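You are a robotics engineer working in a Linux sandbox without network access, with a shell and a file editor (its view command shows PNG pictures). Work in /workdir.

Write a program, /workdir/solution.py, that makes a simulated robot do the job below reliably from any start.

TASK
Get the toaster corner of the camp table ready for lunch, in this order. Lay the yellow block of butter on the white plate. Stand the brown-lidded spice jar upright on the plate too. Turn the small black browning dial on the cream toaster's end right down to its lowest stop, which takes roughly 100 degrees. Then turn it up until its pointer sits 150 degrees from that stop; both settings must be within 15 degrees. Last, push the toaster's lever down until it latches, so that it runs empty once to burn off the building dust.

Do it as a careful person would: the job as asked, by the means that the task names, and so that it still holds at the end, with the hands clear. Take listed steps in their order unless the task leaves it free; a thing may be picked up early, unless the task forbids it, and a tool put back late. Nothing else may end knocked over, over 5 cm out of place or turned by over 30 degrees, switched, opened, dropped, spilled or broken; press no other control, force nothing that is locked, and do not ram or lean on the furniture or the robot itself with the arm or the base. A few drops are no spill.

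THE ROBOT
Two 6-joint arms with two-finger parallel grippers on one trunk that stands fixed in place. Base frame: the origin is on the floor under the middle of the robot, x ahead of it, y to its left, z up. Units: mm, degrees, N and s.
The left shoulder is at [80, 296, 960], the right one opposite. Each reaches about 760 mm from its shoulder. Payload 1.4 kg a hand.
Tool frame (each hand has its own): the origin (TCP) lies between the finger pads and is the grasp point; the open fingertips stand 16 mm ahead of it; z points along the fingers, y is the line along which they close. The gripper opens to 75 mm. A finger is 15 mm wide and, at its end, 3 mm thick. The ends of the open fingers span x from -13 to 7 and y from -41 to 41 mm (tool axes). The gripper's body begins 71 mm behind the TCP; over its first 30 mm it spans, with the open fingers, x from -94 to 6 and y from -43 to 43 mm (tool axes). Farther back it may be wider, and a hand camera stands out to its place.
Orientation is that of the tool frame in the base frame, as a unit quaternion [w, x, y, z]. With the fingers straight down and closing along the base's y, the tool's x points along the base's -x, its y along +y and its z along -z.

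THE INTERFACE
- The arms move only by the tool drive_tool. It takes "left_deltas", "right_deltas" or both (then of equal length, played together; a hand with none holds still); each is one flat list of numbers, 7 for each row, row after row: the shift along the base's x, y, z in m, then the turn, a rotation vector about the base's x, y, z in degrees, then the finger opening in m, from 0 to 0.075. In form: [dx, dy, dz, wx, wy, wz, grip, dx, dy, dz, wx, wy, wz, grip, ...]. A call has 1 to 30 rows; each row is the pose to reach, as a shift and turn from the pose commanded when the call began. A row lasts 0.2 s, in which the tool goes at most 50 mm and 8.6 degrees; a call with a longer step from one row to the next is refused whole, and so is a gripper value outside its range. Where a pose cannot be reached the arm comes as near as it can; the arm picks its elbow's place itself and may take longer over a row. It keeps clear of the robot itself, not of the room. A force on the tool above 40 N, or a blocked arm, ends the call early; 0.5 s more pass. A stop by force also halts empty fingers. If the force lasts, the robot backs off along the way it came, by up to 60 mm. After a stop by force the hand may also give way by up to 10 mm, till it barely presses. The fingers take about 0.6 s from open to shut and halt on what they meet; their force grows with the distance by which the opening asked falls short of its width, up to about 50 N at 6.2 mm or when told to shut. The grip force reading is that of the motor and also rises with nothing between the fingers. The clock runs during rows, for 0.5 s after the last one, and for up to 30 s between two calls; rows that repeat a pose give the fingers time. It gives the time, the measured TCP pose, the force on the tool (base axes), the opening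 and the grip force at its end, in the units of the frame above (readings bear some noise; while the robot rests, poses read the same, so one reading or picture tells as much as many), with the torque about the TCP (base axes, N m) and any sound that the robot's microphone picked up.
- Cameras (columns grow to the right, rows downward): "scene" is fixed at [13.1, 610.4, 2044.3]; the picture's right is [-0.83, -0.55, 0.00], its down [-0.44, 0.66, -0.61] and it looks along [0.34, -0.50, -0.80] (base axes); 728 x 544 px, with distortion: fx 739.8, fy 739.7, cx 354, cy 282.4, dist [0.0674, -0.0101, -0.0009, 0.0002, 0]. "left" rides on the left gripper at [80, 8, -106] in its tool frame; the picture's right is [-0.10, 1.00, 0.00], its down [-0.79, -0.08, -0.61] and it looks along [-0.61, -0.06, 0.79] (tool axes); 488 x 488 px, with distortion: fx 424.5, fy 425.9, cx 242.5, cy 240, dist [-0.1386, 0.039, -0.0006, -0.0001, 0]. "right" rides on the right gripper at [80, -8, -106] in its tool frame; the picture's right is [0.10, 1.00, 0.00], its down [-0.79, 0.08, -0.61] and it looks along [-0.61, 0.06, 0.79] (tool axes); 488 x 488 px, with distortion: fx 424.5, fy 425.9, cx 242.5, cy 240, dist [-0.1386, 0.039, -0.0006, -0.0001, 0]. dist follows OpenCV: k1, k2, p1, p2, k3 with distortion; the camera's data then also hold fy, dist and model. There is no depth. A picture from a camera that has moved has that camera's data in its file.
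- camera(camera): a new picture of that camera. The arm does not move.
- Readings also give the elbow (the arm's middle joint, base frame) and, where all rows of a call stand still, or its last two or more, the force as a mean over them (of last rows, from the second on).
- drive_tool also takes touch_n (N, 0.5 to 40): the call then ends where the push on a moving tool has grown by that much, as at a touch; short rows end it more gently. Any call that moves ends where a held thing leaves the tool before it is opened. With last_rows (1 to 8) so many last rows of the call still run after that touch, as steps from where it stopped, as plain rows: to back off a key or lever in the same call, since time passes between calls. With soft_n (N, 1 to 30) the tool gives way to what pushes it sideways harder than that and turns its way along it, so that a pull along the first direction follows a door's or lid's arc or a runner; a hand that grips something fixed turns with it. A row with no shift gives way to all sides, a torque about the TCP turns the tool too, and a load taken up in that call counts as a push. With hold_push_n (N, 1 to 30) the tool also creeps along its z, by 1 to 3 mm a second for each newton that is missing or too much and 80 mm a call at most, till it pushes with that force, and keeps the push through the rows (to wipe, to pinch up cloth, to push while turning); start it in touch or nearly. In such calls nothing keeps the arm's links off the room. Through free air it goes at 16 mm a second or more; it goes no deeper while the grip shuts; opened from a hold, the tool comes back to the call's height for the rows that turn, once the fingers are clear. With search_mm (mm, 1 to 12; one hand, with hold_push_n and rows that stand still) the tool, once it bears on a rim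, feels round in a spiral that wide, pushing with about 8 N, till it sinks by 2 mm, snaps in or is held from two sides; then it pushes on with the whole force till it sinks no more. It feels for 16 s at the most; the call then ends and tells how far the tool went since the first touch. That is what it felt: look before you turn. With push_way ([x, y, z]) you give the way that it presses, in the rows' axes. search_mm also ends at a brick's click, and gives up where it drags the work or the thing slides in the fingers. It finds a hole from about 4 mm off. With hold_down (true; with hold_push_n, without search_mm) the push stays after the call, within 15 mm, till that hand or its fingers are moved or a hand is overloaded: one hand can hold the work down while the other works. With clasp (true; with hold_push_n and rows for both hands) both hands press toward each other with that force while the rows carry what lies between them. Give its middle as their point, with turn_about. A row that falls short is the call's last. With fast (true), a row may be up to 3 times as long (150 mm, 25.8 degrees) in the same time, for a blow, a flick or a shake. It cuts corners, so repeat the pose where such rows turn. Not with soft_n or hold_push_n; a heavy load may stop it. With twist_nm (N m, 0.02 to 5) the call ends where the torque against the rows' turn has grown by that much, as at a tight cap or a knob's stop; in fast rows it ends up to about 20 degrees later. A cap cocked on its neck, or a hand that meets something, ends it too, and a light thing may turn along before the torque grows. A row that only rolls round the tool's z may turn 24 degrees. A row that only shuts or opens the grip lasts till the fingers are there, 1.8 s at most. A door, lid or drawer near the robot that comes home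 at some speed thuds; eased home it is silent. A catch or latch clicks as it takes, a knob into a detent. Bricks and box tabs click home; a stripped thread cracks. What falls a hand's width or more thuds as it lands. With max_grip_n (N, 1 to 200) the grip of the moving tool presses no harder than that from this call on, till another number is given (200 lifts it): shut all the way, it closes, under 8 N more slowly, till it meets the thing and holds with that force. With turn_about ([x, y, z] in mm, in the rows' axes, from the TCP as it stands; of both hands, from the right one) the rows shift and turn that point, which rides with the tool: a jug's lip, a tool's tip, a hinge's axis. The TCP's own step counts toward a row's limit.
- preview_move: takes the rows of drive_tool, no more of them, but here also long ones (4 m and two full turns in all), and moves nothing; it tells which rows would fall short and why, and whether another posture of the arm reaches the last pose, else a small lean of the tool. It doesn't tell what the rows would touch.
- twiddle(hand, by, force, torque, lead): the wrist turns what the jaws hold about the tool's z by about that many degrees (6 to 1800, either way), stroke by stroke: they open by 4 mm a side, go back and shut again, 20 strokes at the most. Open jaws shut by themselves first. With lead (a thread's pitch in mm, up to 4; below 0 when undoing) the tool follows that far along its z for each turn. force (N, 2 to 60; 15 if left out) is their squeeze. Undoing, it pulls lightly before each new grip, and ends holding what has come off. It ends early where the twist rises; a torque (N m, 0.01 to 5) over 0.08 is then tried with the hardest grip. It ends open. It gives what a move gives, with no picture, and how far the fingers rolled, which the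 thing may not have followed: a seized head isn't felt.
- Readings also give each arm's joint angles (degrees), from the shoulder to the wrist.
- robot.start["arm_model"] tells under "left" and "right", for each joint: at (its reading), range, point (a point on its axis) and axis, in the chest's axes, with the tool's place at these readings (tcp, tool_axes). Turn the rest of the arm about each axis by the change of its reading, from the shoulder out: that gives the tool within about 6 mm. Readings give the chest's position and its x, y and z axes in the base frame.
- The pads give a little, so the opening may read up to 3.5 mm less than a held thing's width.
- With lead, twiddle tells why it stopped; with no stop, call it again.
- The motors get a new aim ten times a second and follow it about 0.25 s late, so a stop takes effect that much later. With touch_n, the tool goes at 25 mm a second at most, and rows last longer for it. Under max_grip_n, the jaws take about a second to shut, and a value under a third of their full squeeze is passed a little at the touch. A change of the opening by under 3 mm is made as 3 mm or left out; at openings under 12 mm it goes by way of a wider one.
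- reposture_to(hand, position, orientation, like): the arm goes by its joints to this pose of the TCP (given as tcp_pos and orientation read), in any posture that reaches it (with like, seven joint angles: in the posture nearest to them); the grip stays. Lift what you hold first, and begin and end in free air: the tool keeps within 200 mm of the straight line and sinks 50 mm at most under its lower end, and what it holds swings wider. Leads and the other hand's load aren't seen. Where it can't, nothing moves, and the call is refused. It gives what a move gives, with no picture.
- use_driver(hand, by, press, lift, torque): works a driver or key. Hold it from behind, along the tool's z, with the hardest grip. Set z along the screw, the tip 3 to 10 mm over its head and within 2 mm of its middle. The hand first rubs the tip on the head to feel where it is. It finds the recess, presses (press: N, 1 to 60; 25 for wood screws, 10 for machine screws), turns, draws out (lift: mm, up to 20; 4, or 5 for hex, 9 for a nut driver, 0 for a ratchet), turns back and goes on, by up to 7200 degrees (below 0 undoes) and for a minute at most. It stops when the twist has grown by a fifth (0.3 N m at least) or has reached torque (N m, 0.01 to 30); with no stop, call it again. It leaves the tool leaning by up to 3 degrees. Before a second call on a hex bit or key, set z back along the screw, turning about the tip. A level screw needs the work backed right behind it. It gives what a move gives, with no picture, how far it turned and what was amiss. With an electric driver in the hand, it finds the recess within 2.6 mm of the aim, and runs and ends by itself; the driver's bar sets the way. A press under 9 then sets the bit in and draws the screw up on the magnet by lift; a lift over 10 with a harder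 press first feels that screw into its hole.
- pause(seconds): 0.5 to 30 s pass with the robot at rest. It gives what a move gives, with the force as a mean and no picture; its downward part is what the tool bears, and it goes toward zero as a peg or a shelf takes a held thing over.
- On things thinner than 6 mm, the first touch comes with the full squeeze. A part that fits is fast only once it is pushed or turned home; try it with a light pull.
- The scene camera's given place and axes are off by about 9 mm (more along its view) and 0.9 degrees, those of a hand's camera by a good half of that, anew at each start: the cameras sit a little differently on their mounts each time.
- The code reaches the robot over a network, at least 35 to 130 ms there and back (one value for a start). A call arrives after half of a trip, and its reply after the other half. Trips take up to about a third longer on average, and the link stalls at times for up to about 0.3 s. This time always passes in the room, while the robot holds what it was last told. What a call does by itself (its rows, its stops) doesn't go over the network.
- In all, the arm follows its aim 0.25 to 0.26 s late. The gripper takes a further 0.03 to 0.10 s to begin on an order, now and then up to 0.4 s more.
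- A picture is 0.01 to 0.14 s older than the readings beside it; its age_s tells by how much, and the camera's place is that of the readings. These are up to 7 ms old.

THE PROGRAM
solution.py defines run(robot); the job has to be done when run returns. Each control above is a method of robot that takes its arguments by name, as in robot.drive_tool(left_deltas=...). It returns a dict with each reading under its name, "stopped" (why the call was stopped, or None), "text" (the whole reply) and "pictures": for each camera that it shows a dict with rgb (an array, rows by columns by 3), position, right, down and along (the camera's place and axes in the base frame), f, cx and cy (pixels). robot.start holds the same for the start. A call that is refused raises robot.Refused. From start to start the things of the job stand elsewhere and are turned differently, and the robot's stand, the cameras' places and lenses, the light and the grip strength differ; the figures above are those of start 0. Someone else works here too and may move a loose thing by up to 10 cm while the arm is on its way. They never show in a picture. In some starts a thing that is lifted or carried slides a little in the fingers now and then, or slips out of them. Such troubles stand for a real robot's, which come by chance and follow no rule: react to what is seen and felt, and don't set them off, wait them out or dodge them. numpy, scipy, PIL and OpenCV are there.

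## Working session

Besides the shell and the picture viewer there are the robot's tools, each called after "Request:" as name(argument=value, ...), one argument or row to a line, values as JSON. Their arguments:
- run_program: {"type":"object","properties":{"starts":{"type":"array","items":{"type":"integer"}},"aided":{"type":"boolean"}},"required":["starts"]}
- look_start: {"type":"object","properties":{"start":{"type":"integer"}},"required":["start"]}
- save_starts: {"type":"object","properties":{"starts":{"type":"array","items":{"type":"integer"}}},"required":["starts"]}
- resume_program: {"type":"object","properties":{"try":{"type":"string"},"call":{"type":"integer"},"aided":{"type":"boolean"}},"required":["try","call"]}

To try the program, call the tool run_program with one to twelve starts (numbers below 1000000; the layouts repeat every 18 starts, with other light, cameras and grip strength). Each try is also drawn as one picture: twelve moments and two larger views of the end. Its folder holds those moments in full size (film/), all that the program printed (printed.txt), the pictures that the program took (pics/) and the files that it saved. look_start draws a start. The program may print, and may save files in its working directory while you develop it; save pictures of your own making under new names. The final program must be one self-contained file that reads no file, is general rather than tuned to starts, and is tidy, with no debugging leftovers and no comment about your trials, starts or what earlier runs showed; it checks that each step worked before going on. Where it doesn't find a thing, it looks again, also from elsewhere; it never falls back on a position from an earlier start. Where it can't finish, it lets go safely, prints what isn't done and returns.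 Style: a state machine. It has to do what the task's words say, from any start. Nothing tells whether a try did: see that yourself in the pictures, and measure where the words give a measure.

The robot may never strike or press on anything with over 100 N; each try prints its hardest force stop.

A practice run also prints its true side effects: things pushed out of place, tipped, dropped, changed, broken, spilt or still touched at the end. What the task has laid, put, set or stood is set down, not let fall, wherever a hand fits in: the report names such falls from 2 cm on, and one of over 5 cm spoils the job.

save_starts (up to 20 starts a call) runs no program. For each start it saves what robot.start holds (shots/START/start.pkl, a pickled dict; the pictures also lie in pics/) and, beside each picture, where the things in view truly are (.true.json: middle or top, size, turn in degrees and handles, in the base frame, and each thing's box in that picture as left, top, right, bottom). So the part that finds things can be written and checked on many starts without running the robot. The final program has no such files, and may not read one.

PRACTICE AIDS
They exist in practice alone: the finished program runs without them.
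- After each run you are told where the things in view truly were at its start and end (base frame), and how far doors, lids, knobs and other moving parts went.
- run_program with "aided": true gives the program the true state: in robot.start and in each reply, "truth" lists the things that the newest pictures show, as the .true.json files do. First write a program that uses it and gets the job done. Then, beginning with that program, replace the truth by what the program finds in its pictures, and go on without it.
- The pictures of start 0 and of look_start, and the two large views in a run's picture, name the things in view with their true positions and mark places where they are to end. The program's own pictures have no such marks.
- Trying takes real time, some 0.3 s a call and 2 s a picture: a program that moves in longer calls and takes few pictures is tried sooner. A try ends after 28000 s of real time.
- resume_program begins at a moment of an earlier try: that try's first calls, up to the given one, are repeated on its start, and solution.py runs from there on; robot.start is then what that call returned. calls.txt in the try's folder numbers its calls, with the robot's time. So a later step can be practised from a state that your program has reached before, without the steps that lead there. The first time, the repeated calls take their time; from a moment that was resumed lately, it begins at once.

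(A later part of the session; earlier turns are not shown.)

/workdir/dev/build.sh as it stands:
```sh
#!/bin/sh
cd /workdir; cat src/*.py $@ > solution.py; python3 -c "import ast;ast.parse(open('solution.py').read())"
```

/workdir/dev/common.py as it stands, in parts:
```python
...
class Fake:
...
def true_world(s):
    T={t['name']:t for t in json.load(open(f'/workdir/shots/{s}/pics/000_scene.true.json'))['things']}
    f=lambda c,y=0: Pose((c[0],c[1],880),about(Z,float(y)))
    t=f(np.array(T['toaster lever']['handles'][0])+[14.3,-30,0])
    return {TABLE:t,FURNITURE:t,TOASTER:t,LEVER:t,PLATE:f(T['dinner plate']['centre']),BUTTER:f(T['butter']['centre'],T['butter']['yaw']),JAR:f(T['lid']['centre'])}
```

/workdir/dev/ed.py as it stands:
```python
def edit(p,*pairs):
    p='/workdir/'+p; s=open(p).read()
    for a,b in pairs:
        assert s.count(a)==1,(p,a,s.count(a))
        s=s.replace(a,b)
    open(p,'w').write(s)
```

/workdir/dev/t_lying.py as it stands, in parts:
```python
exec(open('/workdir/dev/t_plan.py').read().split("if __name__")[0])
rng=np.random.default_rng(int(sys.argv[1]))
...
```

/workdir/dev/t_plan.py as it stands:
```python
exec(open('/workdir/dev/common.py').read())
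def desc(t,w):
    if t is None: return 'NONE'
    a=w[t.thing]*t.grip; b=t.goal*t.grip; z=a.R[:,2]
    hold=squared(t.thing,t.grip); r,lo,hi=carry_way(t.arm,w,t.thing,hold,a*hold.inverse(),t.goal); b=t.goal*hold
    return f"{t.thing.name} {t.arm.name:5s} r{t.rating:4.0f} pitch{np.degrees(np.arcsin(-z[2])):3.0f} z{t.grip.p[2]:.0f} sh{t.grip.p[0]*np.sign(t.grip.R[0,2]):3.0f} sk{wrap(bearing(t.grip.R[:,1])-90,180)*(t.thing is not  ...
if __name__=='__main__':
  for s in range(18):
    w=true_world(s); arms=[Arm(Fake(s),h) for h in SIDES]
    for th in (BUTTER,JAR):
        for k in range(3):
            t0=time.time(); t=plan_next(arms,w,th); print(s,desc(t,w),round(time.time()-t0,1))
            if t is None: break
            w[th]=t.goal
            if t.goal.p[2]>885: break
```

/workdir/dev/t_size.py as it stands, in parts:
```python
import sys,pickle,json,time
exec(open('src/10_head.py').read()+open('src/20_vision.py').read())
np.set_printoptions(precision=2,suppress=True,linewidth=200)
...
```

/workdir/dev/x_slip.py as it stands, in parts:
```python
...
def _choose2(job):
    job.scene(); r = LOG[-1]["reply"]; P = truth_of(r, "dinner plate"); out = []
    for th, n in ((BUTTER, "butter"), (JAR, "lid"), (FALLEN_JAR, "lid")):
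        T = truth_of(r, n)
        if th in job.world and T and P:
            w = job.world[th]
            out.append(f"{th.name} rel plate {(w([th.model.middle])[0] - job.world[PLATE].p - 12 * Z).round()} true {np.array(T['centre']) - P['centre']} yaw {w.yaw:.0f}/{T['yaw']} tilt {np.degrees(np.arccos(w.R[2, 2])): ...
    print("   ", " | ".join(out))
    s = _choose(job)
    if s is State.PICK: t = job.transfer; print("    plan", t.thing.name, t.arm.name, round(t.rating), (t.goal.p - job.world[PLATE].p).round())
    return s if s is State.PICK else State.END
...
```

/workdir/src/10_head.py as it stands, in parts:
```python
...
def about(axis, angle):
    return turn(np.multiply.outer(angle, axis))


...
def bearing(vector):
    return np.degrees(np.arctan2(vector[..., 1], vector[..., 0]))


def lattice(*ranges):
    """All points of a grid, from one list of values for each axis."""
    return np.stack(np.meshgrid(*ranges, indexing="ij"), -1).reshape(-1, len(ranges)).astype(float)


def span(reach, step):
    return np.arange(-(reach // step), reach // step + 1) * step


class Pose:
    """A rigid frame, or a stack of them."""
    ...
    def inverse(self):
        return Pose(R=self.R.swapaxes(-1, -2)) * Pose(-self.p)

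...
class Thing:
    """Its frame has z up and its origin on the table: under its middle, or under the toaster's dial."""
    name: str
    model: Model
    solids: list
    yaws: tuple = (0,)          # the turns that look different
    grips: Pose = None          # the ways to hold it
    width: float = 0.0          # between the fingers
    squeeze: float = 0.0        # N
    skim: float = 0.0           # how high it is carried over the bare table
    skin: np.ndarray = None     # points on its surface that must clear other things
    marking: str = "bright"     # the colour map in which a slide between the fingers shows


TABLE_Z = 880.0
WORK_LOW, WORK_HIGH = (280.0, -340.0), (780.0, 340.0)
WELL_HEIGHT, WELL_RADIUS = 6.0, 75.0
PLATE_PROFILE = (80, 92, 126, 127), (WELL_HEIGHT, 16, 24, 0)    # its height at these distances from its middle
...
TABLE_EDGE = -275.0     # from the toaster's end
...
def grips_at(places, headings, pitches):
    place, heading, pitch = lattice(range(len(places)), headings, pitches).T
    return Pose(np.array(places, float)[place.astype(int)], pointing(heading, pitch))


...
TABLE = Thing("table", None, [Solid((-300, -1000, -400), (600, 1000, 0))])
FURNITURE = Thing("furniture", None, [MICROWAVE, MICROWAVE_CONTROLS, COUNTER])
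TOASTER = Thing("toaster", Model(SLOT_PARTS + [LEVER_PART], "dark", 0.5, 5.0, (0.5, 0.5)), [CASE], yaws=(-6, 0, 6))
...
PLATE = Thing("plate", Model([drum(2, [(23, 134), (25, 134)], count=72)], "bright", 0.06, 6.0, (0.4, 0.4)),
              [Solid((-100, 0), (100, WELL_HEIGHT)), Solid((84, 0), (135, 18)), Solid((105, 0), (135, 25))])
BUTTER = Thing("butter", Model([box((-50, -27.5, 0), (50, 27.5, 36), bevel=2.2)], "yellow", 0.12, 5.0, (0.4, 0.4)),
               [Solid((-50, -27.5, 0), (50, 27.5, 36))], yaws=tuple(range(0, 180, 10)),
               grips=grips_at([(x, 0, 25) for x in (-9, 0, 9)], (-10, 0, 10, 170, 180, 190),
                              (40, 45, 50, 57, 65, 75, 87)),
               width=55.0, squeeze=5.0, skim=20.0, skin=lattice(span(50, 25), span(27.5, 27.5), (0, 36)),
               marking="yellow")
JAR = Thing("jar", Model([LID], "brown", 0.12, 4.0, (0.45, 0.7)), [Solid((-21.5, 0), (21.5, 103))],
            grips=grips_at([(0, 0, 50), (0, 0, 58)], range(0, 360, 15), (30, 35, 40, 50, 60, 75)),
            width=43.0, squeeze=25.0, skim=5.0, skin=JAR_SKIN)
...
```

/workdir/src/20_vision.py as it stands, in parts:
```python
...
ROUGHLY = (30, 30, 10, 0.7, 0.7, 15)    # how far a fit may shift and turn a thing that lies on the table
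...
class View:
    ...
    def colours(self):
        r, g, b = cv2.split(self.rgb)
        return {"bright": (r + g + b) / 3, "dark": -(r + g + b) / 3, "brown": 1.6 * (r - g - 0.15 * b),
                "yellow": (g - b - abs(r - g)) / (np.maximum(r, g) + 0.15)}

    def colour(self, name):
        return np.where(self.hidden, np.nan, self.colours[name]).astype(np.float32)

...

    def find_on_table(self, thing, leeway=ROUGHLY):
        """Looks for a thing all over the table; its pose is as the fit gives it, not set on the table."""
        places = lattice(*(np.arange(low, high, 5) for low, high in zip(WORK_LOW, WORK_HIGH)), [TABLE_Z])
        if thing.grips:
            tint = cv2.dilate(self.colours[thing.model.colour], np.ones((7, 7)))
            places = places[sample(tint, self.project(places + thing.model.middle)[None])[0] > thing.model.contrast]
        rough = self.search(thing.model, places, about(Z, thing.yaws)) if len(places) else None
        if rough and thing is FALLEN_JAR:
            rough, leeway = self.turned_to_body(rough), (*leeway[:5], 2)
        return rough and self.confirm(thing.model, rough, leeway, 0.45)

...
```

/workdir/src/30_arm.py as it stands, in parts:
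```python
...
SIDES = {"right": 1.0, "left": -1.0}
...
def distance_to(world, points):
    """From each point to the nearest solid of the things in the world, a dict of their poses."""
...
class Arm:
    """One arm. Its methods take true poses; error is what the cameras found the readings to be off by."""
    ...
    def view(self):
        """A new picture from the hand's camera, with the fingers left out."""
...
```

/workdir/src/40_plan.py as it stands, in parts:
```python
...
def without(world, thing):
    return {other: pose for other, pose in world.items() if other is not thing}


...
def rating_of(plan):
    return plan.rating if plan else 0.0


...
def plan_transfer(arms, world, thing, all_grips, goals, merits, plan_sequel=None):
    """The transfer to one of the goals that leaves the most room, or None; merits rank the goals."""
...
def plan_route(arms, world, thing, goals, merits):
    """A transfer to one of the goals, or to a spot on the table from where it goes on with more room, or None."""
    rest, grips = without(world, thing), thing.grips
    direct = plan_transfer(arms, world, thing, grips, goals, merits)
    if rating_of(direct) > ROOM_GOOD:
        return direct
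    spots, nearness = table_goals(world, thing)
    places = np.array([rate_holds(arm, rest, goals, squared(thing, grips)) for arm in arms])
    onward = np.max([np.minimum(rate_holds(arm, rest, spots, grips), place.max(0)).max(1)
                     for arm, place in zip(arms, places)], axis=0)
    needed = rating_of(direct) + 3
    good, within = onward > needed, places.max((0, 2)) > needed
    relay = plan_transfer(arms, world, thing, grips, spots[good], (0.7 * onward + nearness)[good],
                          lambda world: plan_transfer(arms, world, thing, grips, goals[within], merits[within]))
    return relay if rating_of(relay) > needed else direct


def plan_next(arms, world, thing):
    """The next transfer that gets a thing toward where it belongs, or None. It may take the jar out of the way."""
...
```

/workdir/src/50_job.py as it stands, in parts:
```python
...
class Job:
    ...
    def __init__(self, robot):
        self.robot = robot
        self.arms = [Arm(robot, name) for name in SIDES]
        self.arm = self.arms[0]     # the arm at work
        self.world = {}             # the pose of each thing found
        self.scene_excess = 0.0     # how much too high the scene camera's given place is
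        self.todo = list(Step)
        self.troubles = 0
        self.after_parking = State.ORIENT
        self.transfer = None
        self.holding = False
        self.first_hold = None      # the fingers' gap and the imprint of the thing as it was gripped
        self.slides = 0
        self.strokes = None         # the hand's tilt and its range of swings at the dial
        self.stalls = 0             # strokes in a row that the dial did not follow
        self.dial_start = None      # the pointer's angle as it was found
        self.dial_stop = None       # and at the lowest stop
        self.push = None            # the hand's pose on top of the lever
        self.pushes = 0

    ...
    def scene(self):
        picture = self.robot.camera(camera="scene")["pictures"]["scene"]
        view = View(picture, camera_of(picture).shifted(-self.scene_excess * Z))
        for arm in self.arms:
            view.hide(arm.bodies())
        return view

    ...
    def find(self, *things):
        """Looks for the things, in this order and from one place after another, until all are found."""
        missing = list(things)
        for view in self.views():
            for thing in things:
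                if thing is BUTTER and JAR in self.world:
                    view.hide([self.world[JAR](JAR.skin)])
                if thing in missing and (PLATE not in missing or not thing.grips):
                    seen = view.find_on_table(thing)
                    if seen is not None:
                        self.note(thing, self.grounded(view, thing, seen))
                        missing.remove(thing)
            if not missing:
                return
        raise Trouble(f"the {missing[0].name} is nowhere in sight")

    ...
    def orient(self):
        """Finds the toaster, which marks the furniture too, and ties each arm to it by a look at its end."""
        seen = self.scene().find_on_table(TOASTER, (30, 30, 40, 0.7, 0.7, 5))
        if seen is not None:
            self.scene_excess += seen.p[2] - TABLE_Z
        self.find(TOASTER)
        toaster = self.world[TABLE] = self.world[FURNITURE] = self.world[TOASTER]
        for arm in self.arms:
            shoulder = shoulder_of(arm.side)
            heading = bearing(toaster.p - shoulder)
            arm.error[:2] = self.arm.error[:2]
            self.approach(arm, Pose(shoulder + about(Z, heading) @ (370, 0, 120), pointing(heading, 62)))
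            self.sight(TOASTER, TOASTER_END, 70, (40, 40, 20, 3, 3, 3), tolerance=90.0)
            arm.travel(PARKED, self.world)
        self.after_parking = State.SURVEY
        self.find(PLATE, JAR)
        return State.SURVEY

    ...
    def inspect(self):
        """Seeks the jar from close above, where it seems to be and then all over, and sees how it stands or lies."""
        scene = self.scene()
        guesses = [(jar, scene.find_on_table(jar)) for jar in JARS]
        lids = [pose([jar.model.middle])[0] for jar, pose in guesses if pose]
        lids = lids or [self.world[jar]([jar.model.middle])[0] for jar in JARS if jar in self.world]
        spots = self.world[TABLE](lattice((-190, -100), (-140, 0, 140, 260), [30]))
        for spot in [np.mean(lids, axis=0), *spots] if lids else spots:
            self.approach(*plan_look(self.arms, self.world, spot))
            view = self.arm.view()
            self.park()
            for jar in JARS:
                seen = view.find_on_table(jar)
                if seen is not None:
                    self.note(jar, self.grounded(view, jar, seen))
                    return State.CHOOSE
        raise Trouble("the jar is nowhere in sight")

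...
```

```bash
cd /workdir; python3 - <<'E'
exec(open('dev/ed.py').read())
edit('src/10_head.py',
("""    grips: Pose = None          # the ways to hold it
""","""    grips: Pose = None          # the ways to hold it
    top_grips: Pose = None      # poorer ways, to take it from where the fingers have no room beside it
"""),
("WORK_LOW, WORK_HIGH = (280.0, -340.0), (780.0, 340.0)\n","WORK_AREA = lattice(range(280, 780, 5), range(-340, 340, 5), [TABLE_Z])\n"),
("""                              (40, 45, 50, 57, 65, 75, 87)),
""","""                              (40, 45, 50, 57, 65, 75, 87)),
               top_grips=grips_at([(0, 0, 43.5)], (0, 180), (40, 45, 50, 57, 65, 75, 87)),
"""))
edit('src/20_vision.py',
('''    def find_on_table(self, thing, leeway=ROUGHLY):
        """Looks for a thing all over the table; its pose is as the fit gives it, not set on the table."""
        places = lattice(*(np.arange(low, high, 5) for low, high in zip(WORK_LOW, WORK_HIGH)), [TABLE_Z])
        if thing.grips:
            tint = cv2.dilate(self.colours[thing.model.colour], np.ones((7, 7)))
''','''    def find_among(self, places, thing, leeway=ROUGHLY):
        """Looks for a thing at all these places; its pose is as the fit gives it, not set on the table."""
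        if thing.grips:
            tint = cv2.dilate(np.nan_to_num(self.colour(thing.model.colour), nan=1.0), np.ones((7, 7)))
'''))
edit('src/40_plan.py',
('''    relay = plan_transfer(arms, world, thing, grips, spots[good], (0.7 * onward + nearness)[good],
                          lambda world: plan_transfer(arms, world, thing, grips, goals[within], merits[within]))
    return relay if rating_of(relay) > needed else direct
''','''    for first_grips in filter(None, (grips, thing.top_grips)):
        relay = plan_transfer(arms, world, thing, first_grips, spots[good], (0.7 * onward + nearness)[good],
                              lambda world: plan_transfer(arms, world, thing, grips, goals[within], merits[within]))
        if rating_of(relay) > needed or direct:
            return relay if rating_of(relay) > needed else direct
    return None
'''))
edit('src/50_job.py',
("""        self.scene_excess = 0.0 ""","""        self.places = WORK_AREA     # where things are sought
        self.scene_excess = 0.0 """),
("seen = view.find_on_table(thing)","seen = view.find_among(self.places, thing)"),
("self.scene().find_on_table(TOASTER, (30","self.scene().find_among(self.places, TOASTER, (30"),
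("scene.find_on_table(jar)","scene.find_among(self.places, jar)"),
("view.find_on_table(jar)","view.find_among(self.places, jar)"),
("""self.world[FURNITURE] = self.world[TOASTER]
""","""self.world[FURNITURE] = self.world[TOASTER]
        self.places = WORK_AREA[toaster.inverse()(WORK_AREA)[:, 0] > TABLE_EDGE]
"""))
E
grep -n "find_on_table" dev/*.py | head
cat > dev/t_moved.py <<'E'
exec(open('/workdir/dev/t_plan.py').read().split("if __name__")[0])
# t_moved.py seed n kind: plans after a thing was moved or dropped
rng=np.random.default_rng(int(sys.argv[1])); kind=sys.argv[3]
for n in range(int(sys.argv[2])):
    s=int(rng.integers(18)); arms=[Arm(Fake(s),h) for h in SIDES]
    for _ in range(500):
        w=true_world(s)
        if kind=='rim':
            th=BUTTER; d=w[BUTTER].p-w[PLATE].p; R=about(Z,bearing(d)+rng.normal(0,15))
            w[th]=Pose(w[PLATE].p+R@[rng.uniform(160,200),0,0],about(Z,w[BUTTER].yaw+rng.normal(0,20)))
        else:
            th=(BUTTER,JAR)[rng.integers(2)]
            w[th]=Pose(w[th].p+about(Z,rng.uniform(0,360))@[rng.uniform(30,100),0,0],about(Z,w[th].yaw+rng.uniform(-20,20)))
        pts=w[th](th.skin if th is JAR else lattice(span(50,5),span(27.5,5.5),(22,))); pts[:,2]=902
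        gap=distance_to(without(without(w,th),TABLE),pts).min()
        if gap>1 and (kind!='rim' or gap<15) and w[TABLE].inverse()(pts)[:,0].min()>-275: break
    else: continue
    print(n,'start',s,th.name,'rel plate',(w[th].p-w[PLATE].p)[:2].round(),round(w[th].yaw),'gap',round(gap),flush=True)
    for th in (BUTTER,JAR):
        for k in range(4):
            t0=time.time(); t=plan_next(arms,w,th); print('   ',desc(t,w),round(time.time()-t0,1),flush=True)
            if t is None: break
            w[t.thing]=t.goal
            if t.goal.p[2]>885 and t.thing is th: break
        if kind=='rim' or t is None: break
E
(timeout 550 python3 dev/t_moved.py 1 40 rim > /tmp/rim1.txt 2>&1 &) ; timeout 550 python3 dev/t_moved.py 2 40 move > /tmp/move2.txt 2>&1; cat /tmp/rim1.txt
```

```text
dev/t_over.py:4:    pic=Fake(s).start['pictures']['scene']; v=View(pic,camera_of(pic)); p=v.find_on_table(TOASTER,(30,30,40,.7,.7,5))
dev/t_scene.py:4:    p=v.find_on_table(TOASTER,(30,30,40,.7,.7,5)); dz=p.p[2]-880; v.camera=v.camera.shifted(-dz*Z); ref=None
dev/t_scene.py:6:        p=v.find_on_table(th,(30,30,8,.7,.7,15))
0 start 8 butter rel plate [   9. -166.] -179 gap 3
    butter left  r   7 pitch 40 z44 sh -0 sk  0 head    1->   -0 sp 125,  97 at('TABLE', array([531.3,  30. ])) way  5 low3 high1 h20 gate140 13.3
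    butter left  r  21 pitch 50 z25 sh -0 sk  0 head   -0->   -0 sp  67, 164 at[ 0. 28.] way 21 low2 high10 h42 gate138 0.4
1 start 9 butter rel plate [ -52. -192.] 34 gap 9
    butter right r  16 pitch 50 z25 sh  0 sk  0 head   34->   40 sp 175,  35 at[-18.   21.4] way 12 low1 high11 h42 gate66 1.1
2 start 5 butter rel plate [  19. -191.] -72 gap 3
    butter right r  13 pitch 50 z25 sh -0 sk-10 head -262->   30 sp  53,  29 at[-14.   24.2] way  9 low1 high15 h42 gate144 3.9
3 start 2 butter rel plate [ -29. -187.] -148 gap 2
    butter left  r   6 pitch 50 z25 sh -0 sk  0 head   32->   20 sp  57, 160 at[-9.6 26.3] way  2 low1 high11 h42 gate89 24.4
4 start 17 butter rel plate [  39. -183.] -146 gap 12
    butter left  r  15 pitch 50 z25 sh -0 sk-10 head   24->   10 sp  28, 164 at[-4.9 27.6] way 11 low1 high11 h42 gate158 1.0
5 start 5 butter rel plate [  13. -190.] -89 gap 6
    butter left  r  12 pitch 50 z25 sh  0 sk  0 head  -89->  -20 sp  28, 173 at[ 9.6 26.3] way  8 low1 high15 h42 gate138 4.1
6 start 15 butter rel plate [ -42. -188.] -94 gap 6
    butter left  r  11 pitch 45 z25 sh  0 sk  0 head  -94->  -40 sp  46, 116 at('TABLE', array([441.3, -70. ])) way  7 low13 high1 h20 gate50 8.3
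    butter left  r  21 pitch 50 z25 sh  0 sk  0 head  -40->  -20 sp  95, 138 at[ 9.6 26.3] way 22 low2 high10 h42 gate58 0.4
7 start 14 butter rel plate [  31. -170.] -4 gap 5
    butter left  r   7 pitch 65 z25 sh  0 sk-10 head  -14->   -0 sp  93, 160 at[ 0. 28.] way 24 low0 high11 h42 gate115 17.0
8 start 13 butter rel plate [ -14. -195.] 111 gap 3
    butter left  r   8 pitch 50 z25 sh -0 sk  0 head  -69->  -10 sp  72, 147 at[ 4.9 27.6] way  4 low1 high13 h42 gate69 17.7
9 start 3 butter rel plate [ -23. -196.] 53 gap 5
    butter right r  11 pitch 50 z25 sh  0 sk  0 head   53->   20 sp  41,  46 at('TABLE', array([536.3,  30. ])) way  7 low9 high1 h20 gate95 5.3
    butter left  r  21 pitch 50 z25 sh  0 sk  0 head   20->   10 sp  34, 120 at[-4.9 27.6] way 17 low1 high11 h42 gate95 0.4
10 start 17 butter rel plate [  50. -181.] -130 gap 4
    jar right r  25 pitch 35 z58 sh  0 sk  0 head    0->    0 sp 145, 157 at('TABLE', array([ 531.3, -120. ])) way 25 low7 high1 h5 gate140 21.7
    butter right r  10 pitch 45 z25 sh -0 sk  0 head   50->   20 sp  37,  70 at('TABLE', array([531.3,  30. ])) way  6 low7 high1 h20 gate140 18.7
    butter left  r  21 pitch 50 z25 sh -0 sk  0 head   20->   20 sp  38, 160 at[-9.6 26.3] way 20 low1 high11 h42 gate140 0.4
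11 start 2 butter rel plate [ -56. -190.] -106 gap 13
    butter left  r  18 pitch 57 z25 sh  0 sk 10 head  -96->  -20 sp  66, 123 at[ 9.6 26.3] way 14 low1 high17 h42 gate63 0.7
12 start 17 butter rel plate [  51. -186.] -126 gap 7
    jar right r  25 pitch 35 z58 sh  0 sk  0 head    0->    0 sp 145, 157 at('TABLE', array([ 531.3, -120. ])) way 25 low7 high1 h5 gate140 18.9
    butter right r  15 pitch 45 z25 sh -0 sk  0 head   54->   20 sp  36,  70 at('TABLE', array([531.3,  30. ])) way 11 low9 high1 h20 gate140 5.7
    butter left  r  21 pitch 50 z25 sh -0 sk  0 head   20->   20 sp  38, 160 at[-9.6 26.3] way 20 low1 high11 h42 gate140 0.4
13 start 13 butter rel plate [ -17. -192.] 133 gap 5
    butter left  r  11 pitch 57 z25 sh -0 sk  0 head  -47->  -10 sp  70, 117 at[ 4.9 27.6] way  7 low1 high11 h42 gate66 17.2
14 start 3 butter rel plate [ -18. -193.] 75 gap 6
    jar right r  25 pitch 35 z58 sh  0 sk  0 head   15->   15 sp 155,  47 at('TABLE', array([626.3, -20. ])) way 25 low9 high1 h5 gate185 13.0
    butter right r  12 pitch 40 z25 sh  0 sk  0 head   75->   80 sp  44,  81 at('TABLE', array([491.3,  30. ])) way  8 low5 high1 h20 gate50 6.0
    butter left  r  19 pitch 57 z25 sh -0 sk 10 head  -90->  -10 sp  39,  85 at[ 4.9 27.6] way 21 low1 high18 h42 gate50 0.2
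15 start 11 butter rel plate [  -5. -179.] -27 gap 2
    butter left  r  19 pitch 57 z25 sh  9 sk-10 head  -37->  -20 sp  54, 121 at[ 9.6 26.3] way 24 low0 high11 h42 gate100 0.4
16 start 5 butter rel plate [ -36. -195.] -52 gap 11
    butter left  r  19 pitch 57 z25 sh  0 sk  0 head  -52->  -20 sp  69, 143 at[ 9.6 26.3] way 16 low1 high11 h42 gate89 0.6
17 start 11 butter rel plate [  39. -184.] -14 gap 10
    butter left  r  19 pitch 50 z25 sh  0 sk  0 head  -14->  -10 sp  48, 163 at[ 4.9 27.6] way 15 low1 high11 h42 gate143 1.0
18 start 17 butter rel plate [  68. -175.] -121 gap 3
    butter right r   8 pitch 40 z25 sh -0 sk  0 head   59->   20 sp  30,  56 at('TABLE', array([576.3,  30. ])) way  4 low9 high1 h20 gate185 17.4
    butter left  r  17 pitch 50 z25 sh -0 sk-10 head   10->   10 sp  21, 164 at[-4.9 27.6] way 13 low2 high10 h42 gate178 0.5
19 start 5 butter rel plate [ -10. -182.] -26 gap 7
    butter left  r  12 pitch 65 z25 sh  0 sk-10 head  -36->  -20 sp  26, 109 at[ 9.6 26.3] way  8 low0 high11 h42 gate114 1.7
20 start 2 butter rel plate [ -76. -179.] -98 gap 5
    butter left  r  10 pitch 50 z25 sh  0 sk  0 head  -98->  -20 sp  93, 152 at[ 9.6 26.3] way  6 low1 high17 h42 gate42 26.6
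21 start 3 butter rel plate [  54. -189.] 93 gap 8
    NONE 8.4
22 start 5 butter rel plate [  62. -180.] -24 gap 3
```

```bash
cd /workdir; cut -c1-170 /tmp/move2.txt
```

```text
0 start 15 jar rel plate [  11. -165.] 2 gap 9
    butter left  r  21 pitch 50 z25 sh  0 sk  0 head  -81->  -20 sp  84, 138 at[ 9.6 26.3] way 23 low3 high13 h42 gate13 0.6
    jar right r  15 pitch 35 z58 sh  0 sk  0 head   47->   45 sp 135,  91 at[-20. -32.] way 11 low1 high7 h42 gate130 3.9
1 start 4 jar rel plate [  52. -202.] 0 gap 49
    butter left  r  21 pitch 50 z25 sh  0 sk  0 head  -13->  -10 sp 102, 153 at[ 4.9 27.6] way 24 low3 high11 h42 gate61 0.6
    jar right r  25 pitch 35 z58 sh  0 sk  0 head   45->   45 sp  95,  50 at[ -8. -36.] way 23 low2 high8 h42 gate165 0.3
2 start 12 jar rel plate [ -62. -430.] 17 gap 49
    butter left  r  19 pitch 57 z25 sh  0 sk  0 head  -78->  -20 sp  74,  78 at[ 9.6 26.3] way 24 low2 high12 h42 gate28 0.4
    jar left  r  25 pitch 30 z58 sh  0 sk -0 head  -28->   45 sp  26, 100 at[-20. -32.] way 21 low13 high7 h42 gate144 0.2
3 start 4 jar rel plate [  89. -304.] 14 gap 97
    butter left  r  21 pitch 50 z25 sh  0 sk  0 head  -13->  -10 sp 102, 153 at[ 4.9 27.6] way 24 low3 high11 h42 gate61 0.6
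    jar right r  25 pitch 35 z58 sh  0 sk  0 head   44->   45 sp  91,  50 at[ -8. -36.] way 23 low7 high7 h42 gate161 0.2
4 start 3 jar rel plate [ -39. -430.] 16 gap 49
    butter left  r  15 pitch 45 z25 sh -0 sk  0 head  -78->  -20 sp  18,  63 at('TABLE', array([581.3,  30. ])) way 11 low13 high1 h20 gate140 6.7
    butter left  r  21 pitch 50 z25 sh -0 sk  0 head  -20->  -20 sp  42, 107 at[ 9.6 26.3] way 24 low1 high11 h42 gate140 0.3
    jar left  r  22 pitch 30 z58 sh  0 sk -0 head  -44->   30 sp  22, 132 at[-20. -32.] way 18 low13 high7 h42 gate152 0.3
5 start 7 jar rel plate [  59. -413.] 8 gap 45
    butter right r  21 pitch 45 z25 sh -0 sk  0 head  -12->  -20 sp  92, 104 at('TABLE', array([491.3, -70. ])) way 25 low5 high1 h20 gate50 5.0
    butter left  r  21 pitch 50 z25 sh -0 sk  0 head  -20->  -20 sp  53,  82 at[ 9.6 26.3] way 23 low1 high11 h42 gate50 0.4
    jar right r  25 pitch 35 z58 sh  0 sk  0 head    8->   45 sp 109,  61 at[-20. -32.] way 22 low11 high7 h42 gate136 0.1
6 start 11 jar rel plate [ -75. -360.] 16 gap 51
    butter left  r  15 pitch 45 z25 sh -9 sk  0 head  -29->  -30 sp  19, 178 at[14.  24.2] way 11 low5 high11 h42 gate138 1.0
    jar right r  25 pitch 35 z58 sh  0 sk  0 head   16->   30 sp 108,  74 at[-20. -32.] way 21 low12 high8 h42 gate169 0.4
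7 start 0 jar rel plate [   9. -432.] -12 gap 47
    butter left  r  20 pitch 50 z25 sh -0 sk  0 head   11->   10 sp  27, 175 at[-4.9 27.6] way 19 low4 high10 h42 gate123 0.5
    jar right r  25 pitch 35 z58 sh  0 sk  0 head    3->   75 sp 131,  56 at[  8. -36.] way 22 low11 high7 h42 gate127 0.2
8 start 17 butter rel plate [  62. -153.] -154 gap 3
    butter right r   7 pitch 40 z44 sh -0 sk  0 head   26->   20 sp  29,  83 at('TABLE', array([531.3,  30. ])) way  4 low5 high1 h20 gate140 12.7
    butter left  r  21 pitch 50 z25 sh -0 sk  0 head   20->   10 sp  38, 164 at[-4.9 27.6] way 20 low1 high11 h42 gate140 0.5
    jar left  r  19 pitch 40 z50 sh  0 sk -0 head  -30->  -30 sp  97, 172 at[  8. -36.] way 21 low9 high7 h42 gate124 0.4
9 start 1 butter rel plate [  66. -282.] -131 gap 53
    butter right r   8 pitch 45 z25 sh -9 sk  0 head   49->   70 sp  98,  18 at[-26.3   9.6] way  4 low5 high11 h42 gate171 48.0
    jar left  r  19 pitch 40 z50 sh  0 sk -0 head  -15->  -15 sp  82, 159 at[ 32. -20.] way 21 low6 high8 h42 gate123 0.4
10 start 9 jar rel plate [ -43. -374.] 0 gap 55
    butter right r  21 pitch 50 z25 sh  0 sk  0 head   36->   40 sp 122,  35 at[-18.   21.4] way 21 low5 high11 h42 gate46 0.5
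    jar right r  19 pitch 40 z50 sh  0 sk  0 head    0->    0 sp 114,  31 at[ 24. -28.] way 15 low11 high7 h42 gate151 0.4
11 start 13 jar rel plate [  70. -152.] 2 gap 11
    butter left  r  21 pitch 50 z25 sh -0 sk  0 head  -58->   -0 sp 121, 151 at[ 0. 28.] way 24 low2 high12 h42 gate20 0.5
    jar left  r  19 pitch 40 z50 sh  0 sk -0 head  -43->  -45 sp  71, 159 at[-12. -36.] way 15 low1 high7 h42 gate153 0.7
12 start 17 butter rel plate [  83. -215.] -159 gap 17
    jar right r  25 pitch 35 z58 sh  0 sk  0 head    0->    0 sp 145, 157 at('TABLE', array([ 531.3, -120. ])) way 25 low7 high1 h5 gate140 19.6
    butter right r  17 pitch 45 z25 sh -0 sk  0 head   21->   20 sp  32,  36 at('TABLE', array([576.3,  30. ])) way 25 low3 high1 h20 gate185 6.0
    butter left  r  17 pitch 50 z25 sh -0 sk-10 head   10->   20 sp  21, 160 at[-9.6 26.3] way 13 low2 high10 h42 gate177 0.4
    jar left  r  19 pitch 40 z50 sh  0 sk -0 head  -30->  -30 sp  31, 162 at[ 20. -32.] way 21 low9 high7 h42 gate178 0.2
13 start 11 butter rel plate [  29. -257.] -33 gap 36
    jar right r  25 pitch 35 z58 sh  0 sk  0 head    0->    0 sp 142, 133 at('TABLE', array([ 441.3, -170. ])) way 25 low3 high1 h5 gate50 5.5
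    butter left  r  18 pitch 50 z25 sh  0 sk  0 head  -33->  -30 sp  21, 150 at[14.  24.2] way 14 low3 high11 h42 gate130 1.3
    jar right r  25 pitch 35 z58 sh  0 sk  0 head   15->   30 sp 125,  74 at[-20. -32.] way 22 low10 high8 h42 gate147 0.5
14 start 8 jar rel plate [ -91. -364.] -14 gap 68
    butter left  r  21 pitch 50 z25 sh -0 sk  0 head   27->   10 sp  43, 164 at[-4.9 27.6] way 24 low2 high12 h42 gate83 0.3
    jar left  r  19 pitch 40 z50 sh  0 sk -0 head  -29->  -30 sp  86, 172 at[  8. -36.] way 20 low11 high7 h42 gate154 0.4
15 start 6 jar rel plate [  -3. -304.] 5 gap 13
    jar right r  23 pitch 35 z58 sh  0 sk  0 head   35->   10 sp 148, 143 at('TABLE', array([ 576.3, -170. ])) way 19 low7 high1 h5 gate185 4.8
    butter right r  21 pitch 50 z25 sh  0 sk  0 head   67->   50 sp 112,  44 at[-21.4  18. ] way 24 low1 high11 h42 gate102 0.2
    jar right r  19 pitch 40 z50 sh  0 sk  0 head   10->   15 sp 126,  54 at[ 28. -24.] way 22 low7 high7 h42 gate191 0.2
16 start 3 butter rel plate [  92. -257.] 84 gap 32
    NONE 7.8
17 start 5 jar rel plate [  -9. -425.] -18 gap 44
    butter left  r  21 pitch 50 z25 sh  0 sk  0 head  -56->  -20 sp  69, 173 at[ 9.6 26.3] way 24 low2 high12 h42 gate97 0.5
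    jar right r  25 pitch 35 z58 sh  0 sk  0 head   -3->   45 sp 122, 127 at[-20. -32.] way 21 low11 high7 h42 gate109 0.3
18 start 16 jar rel plate [  10. -354.] -10 gap 64
    butter left  r  17 pitch 50 z25 sh -0 sk 10 head  -75->  -20 sp  28, 145 at[ 9.6 26.3] way 16 low2 high16 h42 gate80 0.3
    jar right r  25 pitch 35 z58 sh  0 sk  0 head   35->   45 sp 177, 103 at[-20. -32.] way 22 low10 high8 h42 gate180 0.3
19 start 17 jar rel plate [ -53. -408.] 12 gap 71
    butter right r  21 pitch 45 z25 sh -0 sk  0 head   41->   20 sp  75,  70 at('TABLE', array([531.3,  30. ])) way 25 low7 high1 h20 gate140 6.8
    butter left  r  21 pitch 50 z25 sh -0 sk  0 head   20->   20 sp  38, 160 at[-9.6 26.3] way 20 low1 high11 h42 gate140 0.4
    jar left  r  19 pitch 40 z50 sh  0 sk -0 head  -18->  -15 sp  19, 170 at[ 20. -32.] way 16 low11 high7 h42 gate144 0.3
20 start 8 butter rel plate [  33. -242.] -134 gap 58
    jar right r  25 pitch 35 z58 sh  0 sk  0 head    0->    0 sp 152, 176 at('TABLE', array([ 531.3, -170. ])) way 25 low5 high1 h5 gate140 16.2
    butter right r  21 pitch 45 z25 sh -0 sk  0 head   46->   20 sp  82,  70 at('TABLE', array([531.3,  30. ])) way 25 low7 high1 h20 gate140 7.0
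    butter left  r  21 pitch 50 z25 sh -0 sk  0 head   20->   20 sp  38, 160 at[-9.6 26.3] way 20 low1 high11 h42 gate140 0.5
    jar left  r  18 pitch 35 z58 sh  0 sk -0 head  -45->  -30 sp  18, 178 at[ 20. -32.] way 15 low11 high7 h42 gate139 0.3
21 start 14 jar rel plate [   4. -322.] -16 gap 57
    butter left  r  21 pitch 50 z25 sh  0 sk  0 head  -13->  -10 sp 116, 144 at[ 4.9 27.6] way 24 low2 high12 h42 gate122 0.6
    jar right r  25 pitch 35 z58 sh  0 sk  0 head   44->   45 sp 145,  64 at[ -8. -36.] way 21 low9 high7 h42 gate159 0.5
22 start 3 jar rel plate [ -14. -427.] -12 gap 52
    butter left  r  15 pitch 45 z25 sh -0 sk  0 head  -78->  -20 sp  18,  63 at('TABLE', array([581.3,  30. ])) way 11 low13 high1 h20 gate140 7.0
    butter left  r  21 pitch 50 z25 sh -0 sk  0 head  -20->  -20 sp  42, 107 at[ 9.6 26.3] way 24 low1 high11 h42 gate140 0.3
    jar right r  25 pitch 35 z58 sh  0 sk  0 head    3->   -5 sp 173,  29 at('TABLE', array([581.3,  30. ])) way 25 low11 high1 h5 gate140 17.5
    jar left  r  25 pitch 30 z58 sh  0 sk  0 head   25->   45 sp  34, 100 at[-20. -32.] way 23 low2 high8 h42 gate135 0.2
23 start 0 butter rel plate [ 101. -267.] -179 gap 6
    butter right r  12 pitch 45 z25 sh -0 sk  0 head    1->   50 sp  93,  25 at[-21.4  18. ] way  8 low6 high10 h42 gate176 0.6
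    jar left  r  19 pitch 40 z50 sh  0 sk -0 head  -45->  -30 sp  27, 177 at[ 28. -24.] way 21 low10 high8 h42 gate136 0.2
24 start 7 jar rel plate [ -22. -295.] -17 gap 28
    jar right r  25 pitch 35 z58 sh  0 sk  0 head  -17->  -20 sp 150, 126 at('TABLE', array([ 581.3, -220. ])) way 25 low3 high1 h5 gate140 9.7
    butter right r  21 pitch 45 z25 sh -0 sk  0 head  -12->  -20 sp  92, 104 at('TABLE', array([491.3, -70. ])) way 25 low5 high1 h20 gate50 3.0
    butter left  r  21 pitch 50 z25 sh -0 sk  0 head  -20->  -20 sp  53,  82 at[ 9.6 26.3] way 23 low1 high11 h42 gate50 0.4
    jar right r  25 pitch 35 z58 sh  0 sk  0 head   40->   45 sp 121,  61 at[-20. -32.] way 22 low7 high7 h42 gate123 0.2
25 start 13 butter rel plate [ -20. -224.] 112 gap 22
    butter left  r  16 pitch 50 z25 sh -9 sk 10 head  -58->  -10 sp  85, 155 at[ 4.9 27.6] way 18 low2 high14 h42 gate53 0.4
    jar right r  25 pitch 30 z58 sh  0 sk  0 head   45->   45 sp  93,  35 at[ -8. -36.] way 21 low4 high8 h42 gate122 0.3
26 start 13 jar rel plate [  38. -156.] 18 gap 5
    butter left  r  21 pitch 50 z25 sh -0 sk  0 head  -58->  -10 sp 121, 147 at[ 4.9 27.6] way 23 low2 high12 h42 gate14 0.5
    jar left  r   8 pitch 40 z50 sh  0 sk -0 head  -42->  -45 sp  99, 155 at[ -8. -36.] way  4 low1 high7 h42 gate120 23.5
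27 start 7 butter rel plate [  59. -261.] -177 gap 43
    butter right r  17 pitch 50 z25 sh -0 sk-10 head   -7->  -20 sp  36,  91 at('TABLE', array([491.3, -70. ])) way 25 low9 high1 h20 gate50 4.4
    butter left  r  21 pitch 50 z25 sh -0 sk  0 head  -20->  -20 sp  53,  82 at[ 9.6 26.3] way 23 low1 high11 h42 gate50 0.3
    jar right r  25 pitch 35 z58 sh  0 sk  0 head    0->   45 sp 137,  61 at[-20. -32.] way 21 low10 high8 h42 gate206 0.4
28 start 14 butter rel plate [  52. -189.] 0 gap 27
    butter left  r  21 pitch 50 z25 sh  0 sk  0 head    0->    0 sp 114, 141 at[ 0. 28.] way 24 low1 high11 h42 gate136 0.5
    jar right r  25 pitch 35 z58 sh  0 sk  0 head   60->   60 sp 167,  67 at[-12. -36.] way 21 low7 high7 h42 gate148 0.5
29 start 7 jar rel plate [ 113. -349.] 9 gap 97
    butter right r  21 pitch 45 z25 sh -0 sk  0 head  -12->  -20 sp  92, 104 at('TABLE', array([491.3, -70. ])) way 25 low5 high1 h20 gate50 4.8
    butter left  r  21 pitch 50 z25 sh -0 sk  0 head  -20->  -10 sp  53,  85 at[ 4.9 27.6] way 23 low1 high11 h42 gate50 0.3
    jar right r  25 pitch 35 z58 sh  0 sk  0 head   24->   45 sp  49,  54 at[ -8. -36.] way 23 low9 high7 h42 gate171 0.1
30 start 9 jar rel plate [  12. -262.] -11 gap 30
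    butter right r  21 pitch 50 z25 sh  0 sk  0 head   36->   40 sp 122,  35 at[-18.   21.4] way 21 low5 high11 h42 gate46 0.5
    jar left  r  19 pitch 40 z50 sh  0 sk  0 head  -11->  -15 sp  36, 179 at[ 24. -28.] way 22 low6 high8 h42 gate173 0.4
31 start 10 butter rel plate [ -27. -234.] -6 gap 73
    butter left  r  21 pitch 50 z25 sh  0 sk  0 head   -6->    0 sp  50, 177 at[ 0. 28.] way 24 low3 high11 h42 gate58 0.6
    jar right r  25 pitch 35 z58 sh  0 sk  0 head   15->   60 sp 176, 100 at[-12. -36.] way 21 low9 high7 h42 gate143 0.2
32 start 9 jar rel plate [  -5. -307.] -1 gap 25
    butter right r  21 pitch 50 z25 sh  0 sk  0 head   36->   40 sp 122,  35 at[-18.   21.4] way 21 low5 high11 h42 gate46 0.4
    jar left  r  19 pitch 40 z50 sh  0 sk -0 head  -31->  -30 sp  36, 180 at[ 24. -28.] way 21 low7 high7 h42 gate173 0.4
33 start 8 butter rel plate [  15. -239.] -146 gap 58
    butter right r  17 pitch 57 z25 sh -0 sk-10 head   24->   20 sp  48,  21 at('TABLE', array([531.3,  30. ])) way 13 low2 high2 h20 gate137 4.7
    butter left  r  21 pitch 50 z25 sh -0 sk  0 head   20->   20 sp  38, 160 at[-9.6 26.3] way 20 low1 high11 h42 gate140 0.4
    jar left  r  19 pitch 40 z50 sh  0 sk -0 head  -30->  -30 sp  75, 162 at[ 20. -32.] way 21 low9 high7 h42 gate141 0.3
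34 start 16 jar rel plate [  34. -299.] 16 gap 15
    butter left  r  17 pitch 50 z25 sh -0 sk 10 head  -75->  -20 sp  28, 145 at[ 9.6 26.3] way 16 low2 high16 h42 gate80 0.4
    jar right r  25 pitch 35 z58 sh  0 sk  0 head   46->   45 sp 155, 103 at[-20. -32.] way 21 low6 high8 h42 gate120 0.3
35 start 4 jar rel plate [  51. -216.] -3 gap 48
    butter left  r  21 pitch 50 z25 sh  0 sk  0 head  -13->  -10 sp 102, 153 at[ 4.9 27.6] way 24 low3 high11 h42 gate61 0.6
    jar right r  25 pitch 35 z58 sh  0 sk  0 head   42->   45 sp 104,  50 at[ -8. -36.] way 23 low3 high7 h42 gate157 0.3
36 start 5 jar rel plate [  31. -369.] 20 gap 77
    butter left  r  21 pitch 50 z25 sh  0 sk  0 head  -56->  -20 sp  69, 173 at[ 9.6 26.3] way 24 low2 high12 h42 gate97 0.5
    jar right r  25 pitch 35 z58 sh  0 sk  0 head   20->   45 sp 153, 127 at[-20. -32.] way 22 low9 high7 h42 gate127 0.3
37 start 6 butter rel plate [ -29. -257.] 56 gap 49
    butter right r  20 pitch 50 z25 sh  0 sk  0 head   56->   40 sp 178,  38 at[-18.   21.4] way 24 low3 high11 h42 gate54 0.3
    jar right r  19 pitch 40 z50 sh  0 sk  0 head    0->    0 sp 181,  35 at[ 24. -28.] way 18 low9 high7 h42 gate192 0.4
38 start 2 butter rel plate [ -30. -199.] -142 gap 12
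    butter left  r  19 pitch 57 z25 sh -0 sk-10 head   28->   20 sp  45, 134 at[-9.6 26.3] way 24 low1 high11 h42 gate89 0.3
    jar left  r  19 pitch 40 z50 sh  0 sk -0 head  -30->  -30 sp  57, 162 at[ 20. -32.] way 21 low10 high8 h42 gate104 0.4
39 start 2 butter rel plate [  14. -227.] -126 gap 36
    butter right r  16 pitch 57 z25 sh -0 sk-10 head   44->   20 sp  43,  21 at('TABLE', array([531.3,  30. ])) way 13 low6 high2 h20 gate139 5.4
    butter left  r  21 pitch 50 z25 sh -0 sk  0 head   20->   20 sp  38, 160 at[-9.6 26.3] way 20 low1 high11 h42 gate140 0.4
    jar left  r  19 pitch 40 z50 sh  0 sk -0 head  -30->  -30 sp  57, 162 at[ 20. -32.] way 21 low10 high8 h42 gate104 0.3
```

```bash
cd /workdir; python3 - <<'E'
exec(open('dev/ed.py').read())
edit('src/10_head.py',
("    top_grips: Pose = None      # poorer ways, to take it from where the fingers have no room beside it\n",
 "    spare_grips: Pose = None    # poorer ways, by its top, an end or askew, just to get it to a better place\n"),
("""               top_grips=grips_at([(0, 0, 43.5)], (0, 180), (40, 45, 50, 57, 65, 75, 87)),
""","""               spare_grips=grips_at([(0, 0, 43.5), (-28, 0, 25), (0, 0, 25), (28, 0, 25)], (-20, 0, 20, 160, 180, 200),
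                                    (36, 40, 45, 50, 57, 65, 75, 87)),
"""))
edit('src/40_plan.py',("thing.top_grips","thing.spare_grips"))
E
cat > dev/t_case.py <<'E'
exec(open('/workdir/dev/t_plan.py').read().split("if __name__")[0])
for c in sys.argv[1:]:
    s,x,y,yaw=map(int,c.split(',')); w=true_world(s); arms=[Arm(Fake(s),h) for h in SIDES]
    w[BUTTER]=Pose(w[PLATE].p+[x,y,0],about(Z,float(yaw))); print(c,w[BUTTER].p,w[JAR].p,w[TOASTER].p)
    for k in range(4):
        t0=time.time(); t=plan_next(arms,w,BUTTER); print('   ',desc(t,w),round(time.time()-t0,1),flush=True)
        if t is None: break
        w[t.thing]=t.goal
        if t.goal.p[2]>885 and t.thing is BUTTER: break
E
python3 dev/t_case.py 3,92,-257,84 3,54,-189,93 & python3 dev/t_case.py 4,-60,-156,-12 8,9,-166,-179; wait
```

```text
3,92,-257,84 [652. -27. 880.] [ 482. -154.  880.] [716.3  20.  880. ]
    butter right r   4 pitch 36 z25 sh-28 sk-20 head   64->   20 sp   7, 126 at('TABLE', array([536.3,  30. ])) way  0 low11 high1 h20 gate95 14.1
    butter left  r  21 pitch 50 z25 sh  0 sk  0 head   20->   10 sp  34, 120 at[-4.9 27.6] way 17 low1 high11 h42 gate95 0.6
4,-60,-156,-12 [452.  28. 880.] [543. -68. 880.] [666.3  20.  880. ]
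    butter right r   7 pitch 36 z44 sh  0 sk  0 head  -12->  -20 sp  92, 112 at('TABLE', array([441.3, -20. ])) way  3 low3 high1 h20 gate50 19.3
    butter left  r  21 pitch 50 z25 sh  0 sk  0 head  -20->  -20 sp 118, 147 at[ 9.6 26.3] way 24 low2 high10 h42 gate58 1.0
3,54,-189,93 [614.  41. 880.] [ 482. -154.  880.] [716.3  20.  880. ]
    butter left  r   7 pitch 40 z25 sh -0 sk 20 head  -67->  -20 sp  19,  83 at('TABLE', array([581.3,  30. ])) way 11 low11 high1 h20 gate140 13.3
    butter left  r  21 pitch 50 z25 sh -0 sk  0 head  -20->  -20 sp  42, 107 at[ 9.6 26.3] way 24 low1 high11 h42 gate140 0.5
8,9,-166,-179 [519.  64. 880.] [ 449. -130.  880.] [666.3  20.  880. ]
    butter right r   9 pitch 36 z44 sh -0 sk  0 head    1->   -0 sp  59,  73 at('TABLE', array([531.3,  30. ])) way  5 low3 high1 h20 gate140 14.9
    butter left  r  21 pitch 50 z25 sh -0 sk  0 head   -0->   -0 sp  67, 164 at[ 0. 28.] way 21 low2 high10 h42 gate138 0.4
```

```bash
cd /workdir; python3 - <<'E'
exec(open('dev/ed.py').read())
edit('src/40_plan.py',
('''        if rating_of(relay) > needed or direct:
            return relay if rating_of(relay) > needed else direct
    return None
''','''        if max(rating_of(relay), rating_of(direct)) > 3:
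            break
    return relay if rating_of(relay) > needed or not direct else direct
'''))
edit('dev/x_slip.py',("np.arccos(w.R[2, 2])","np.arccos(min(w.R[2, 2], 1))"),
('''round(t.rating), (t.goal''','''round(t.rating), "grip", t.grip.p, (t.goal'''))
E
dev/build.sh dev/rec.py dev/x_slip.py
```

```text
(no output)
```

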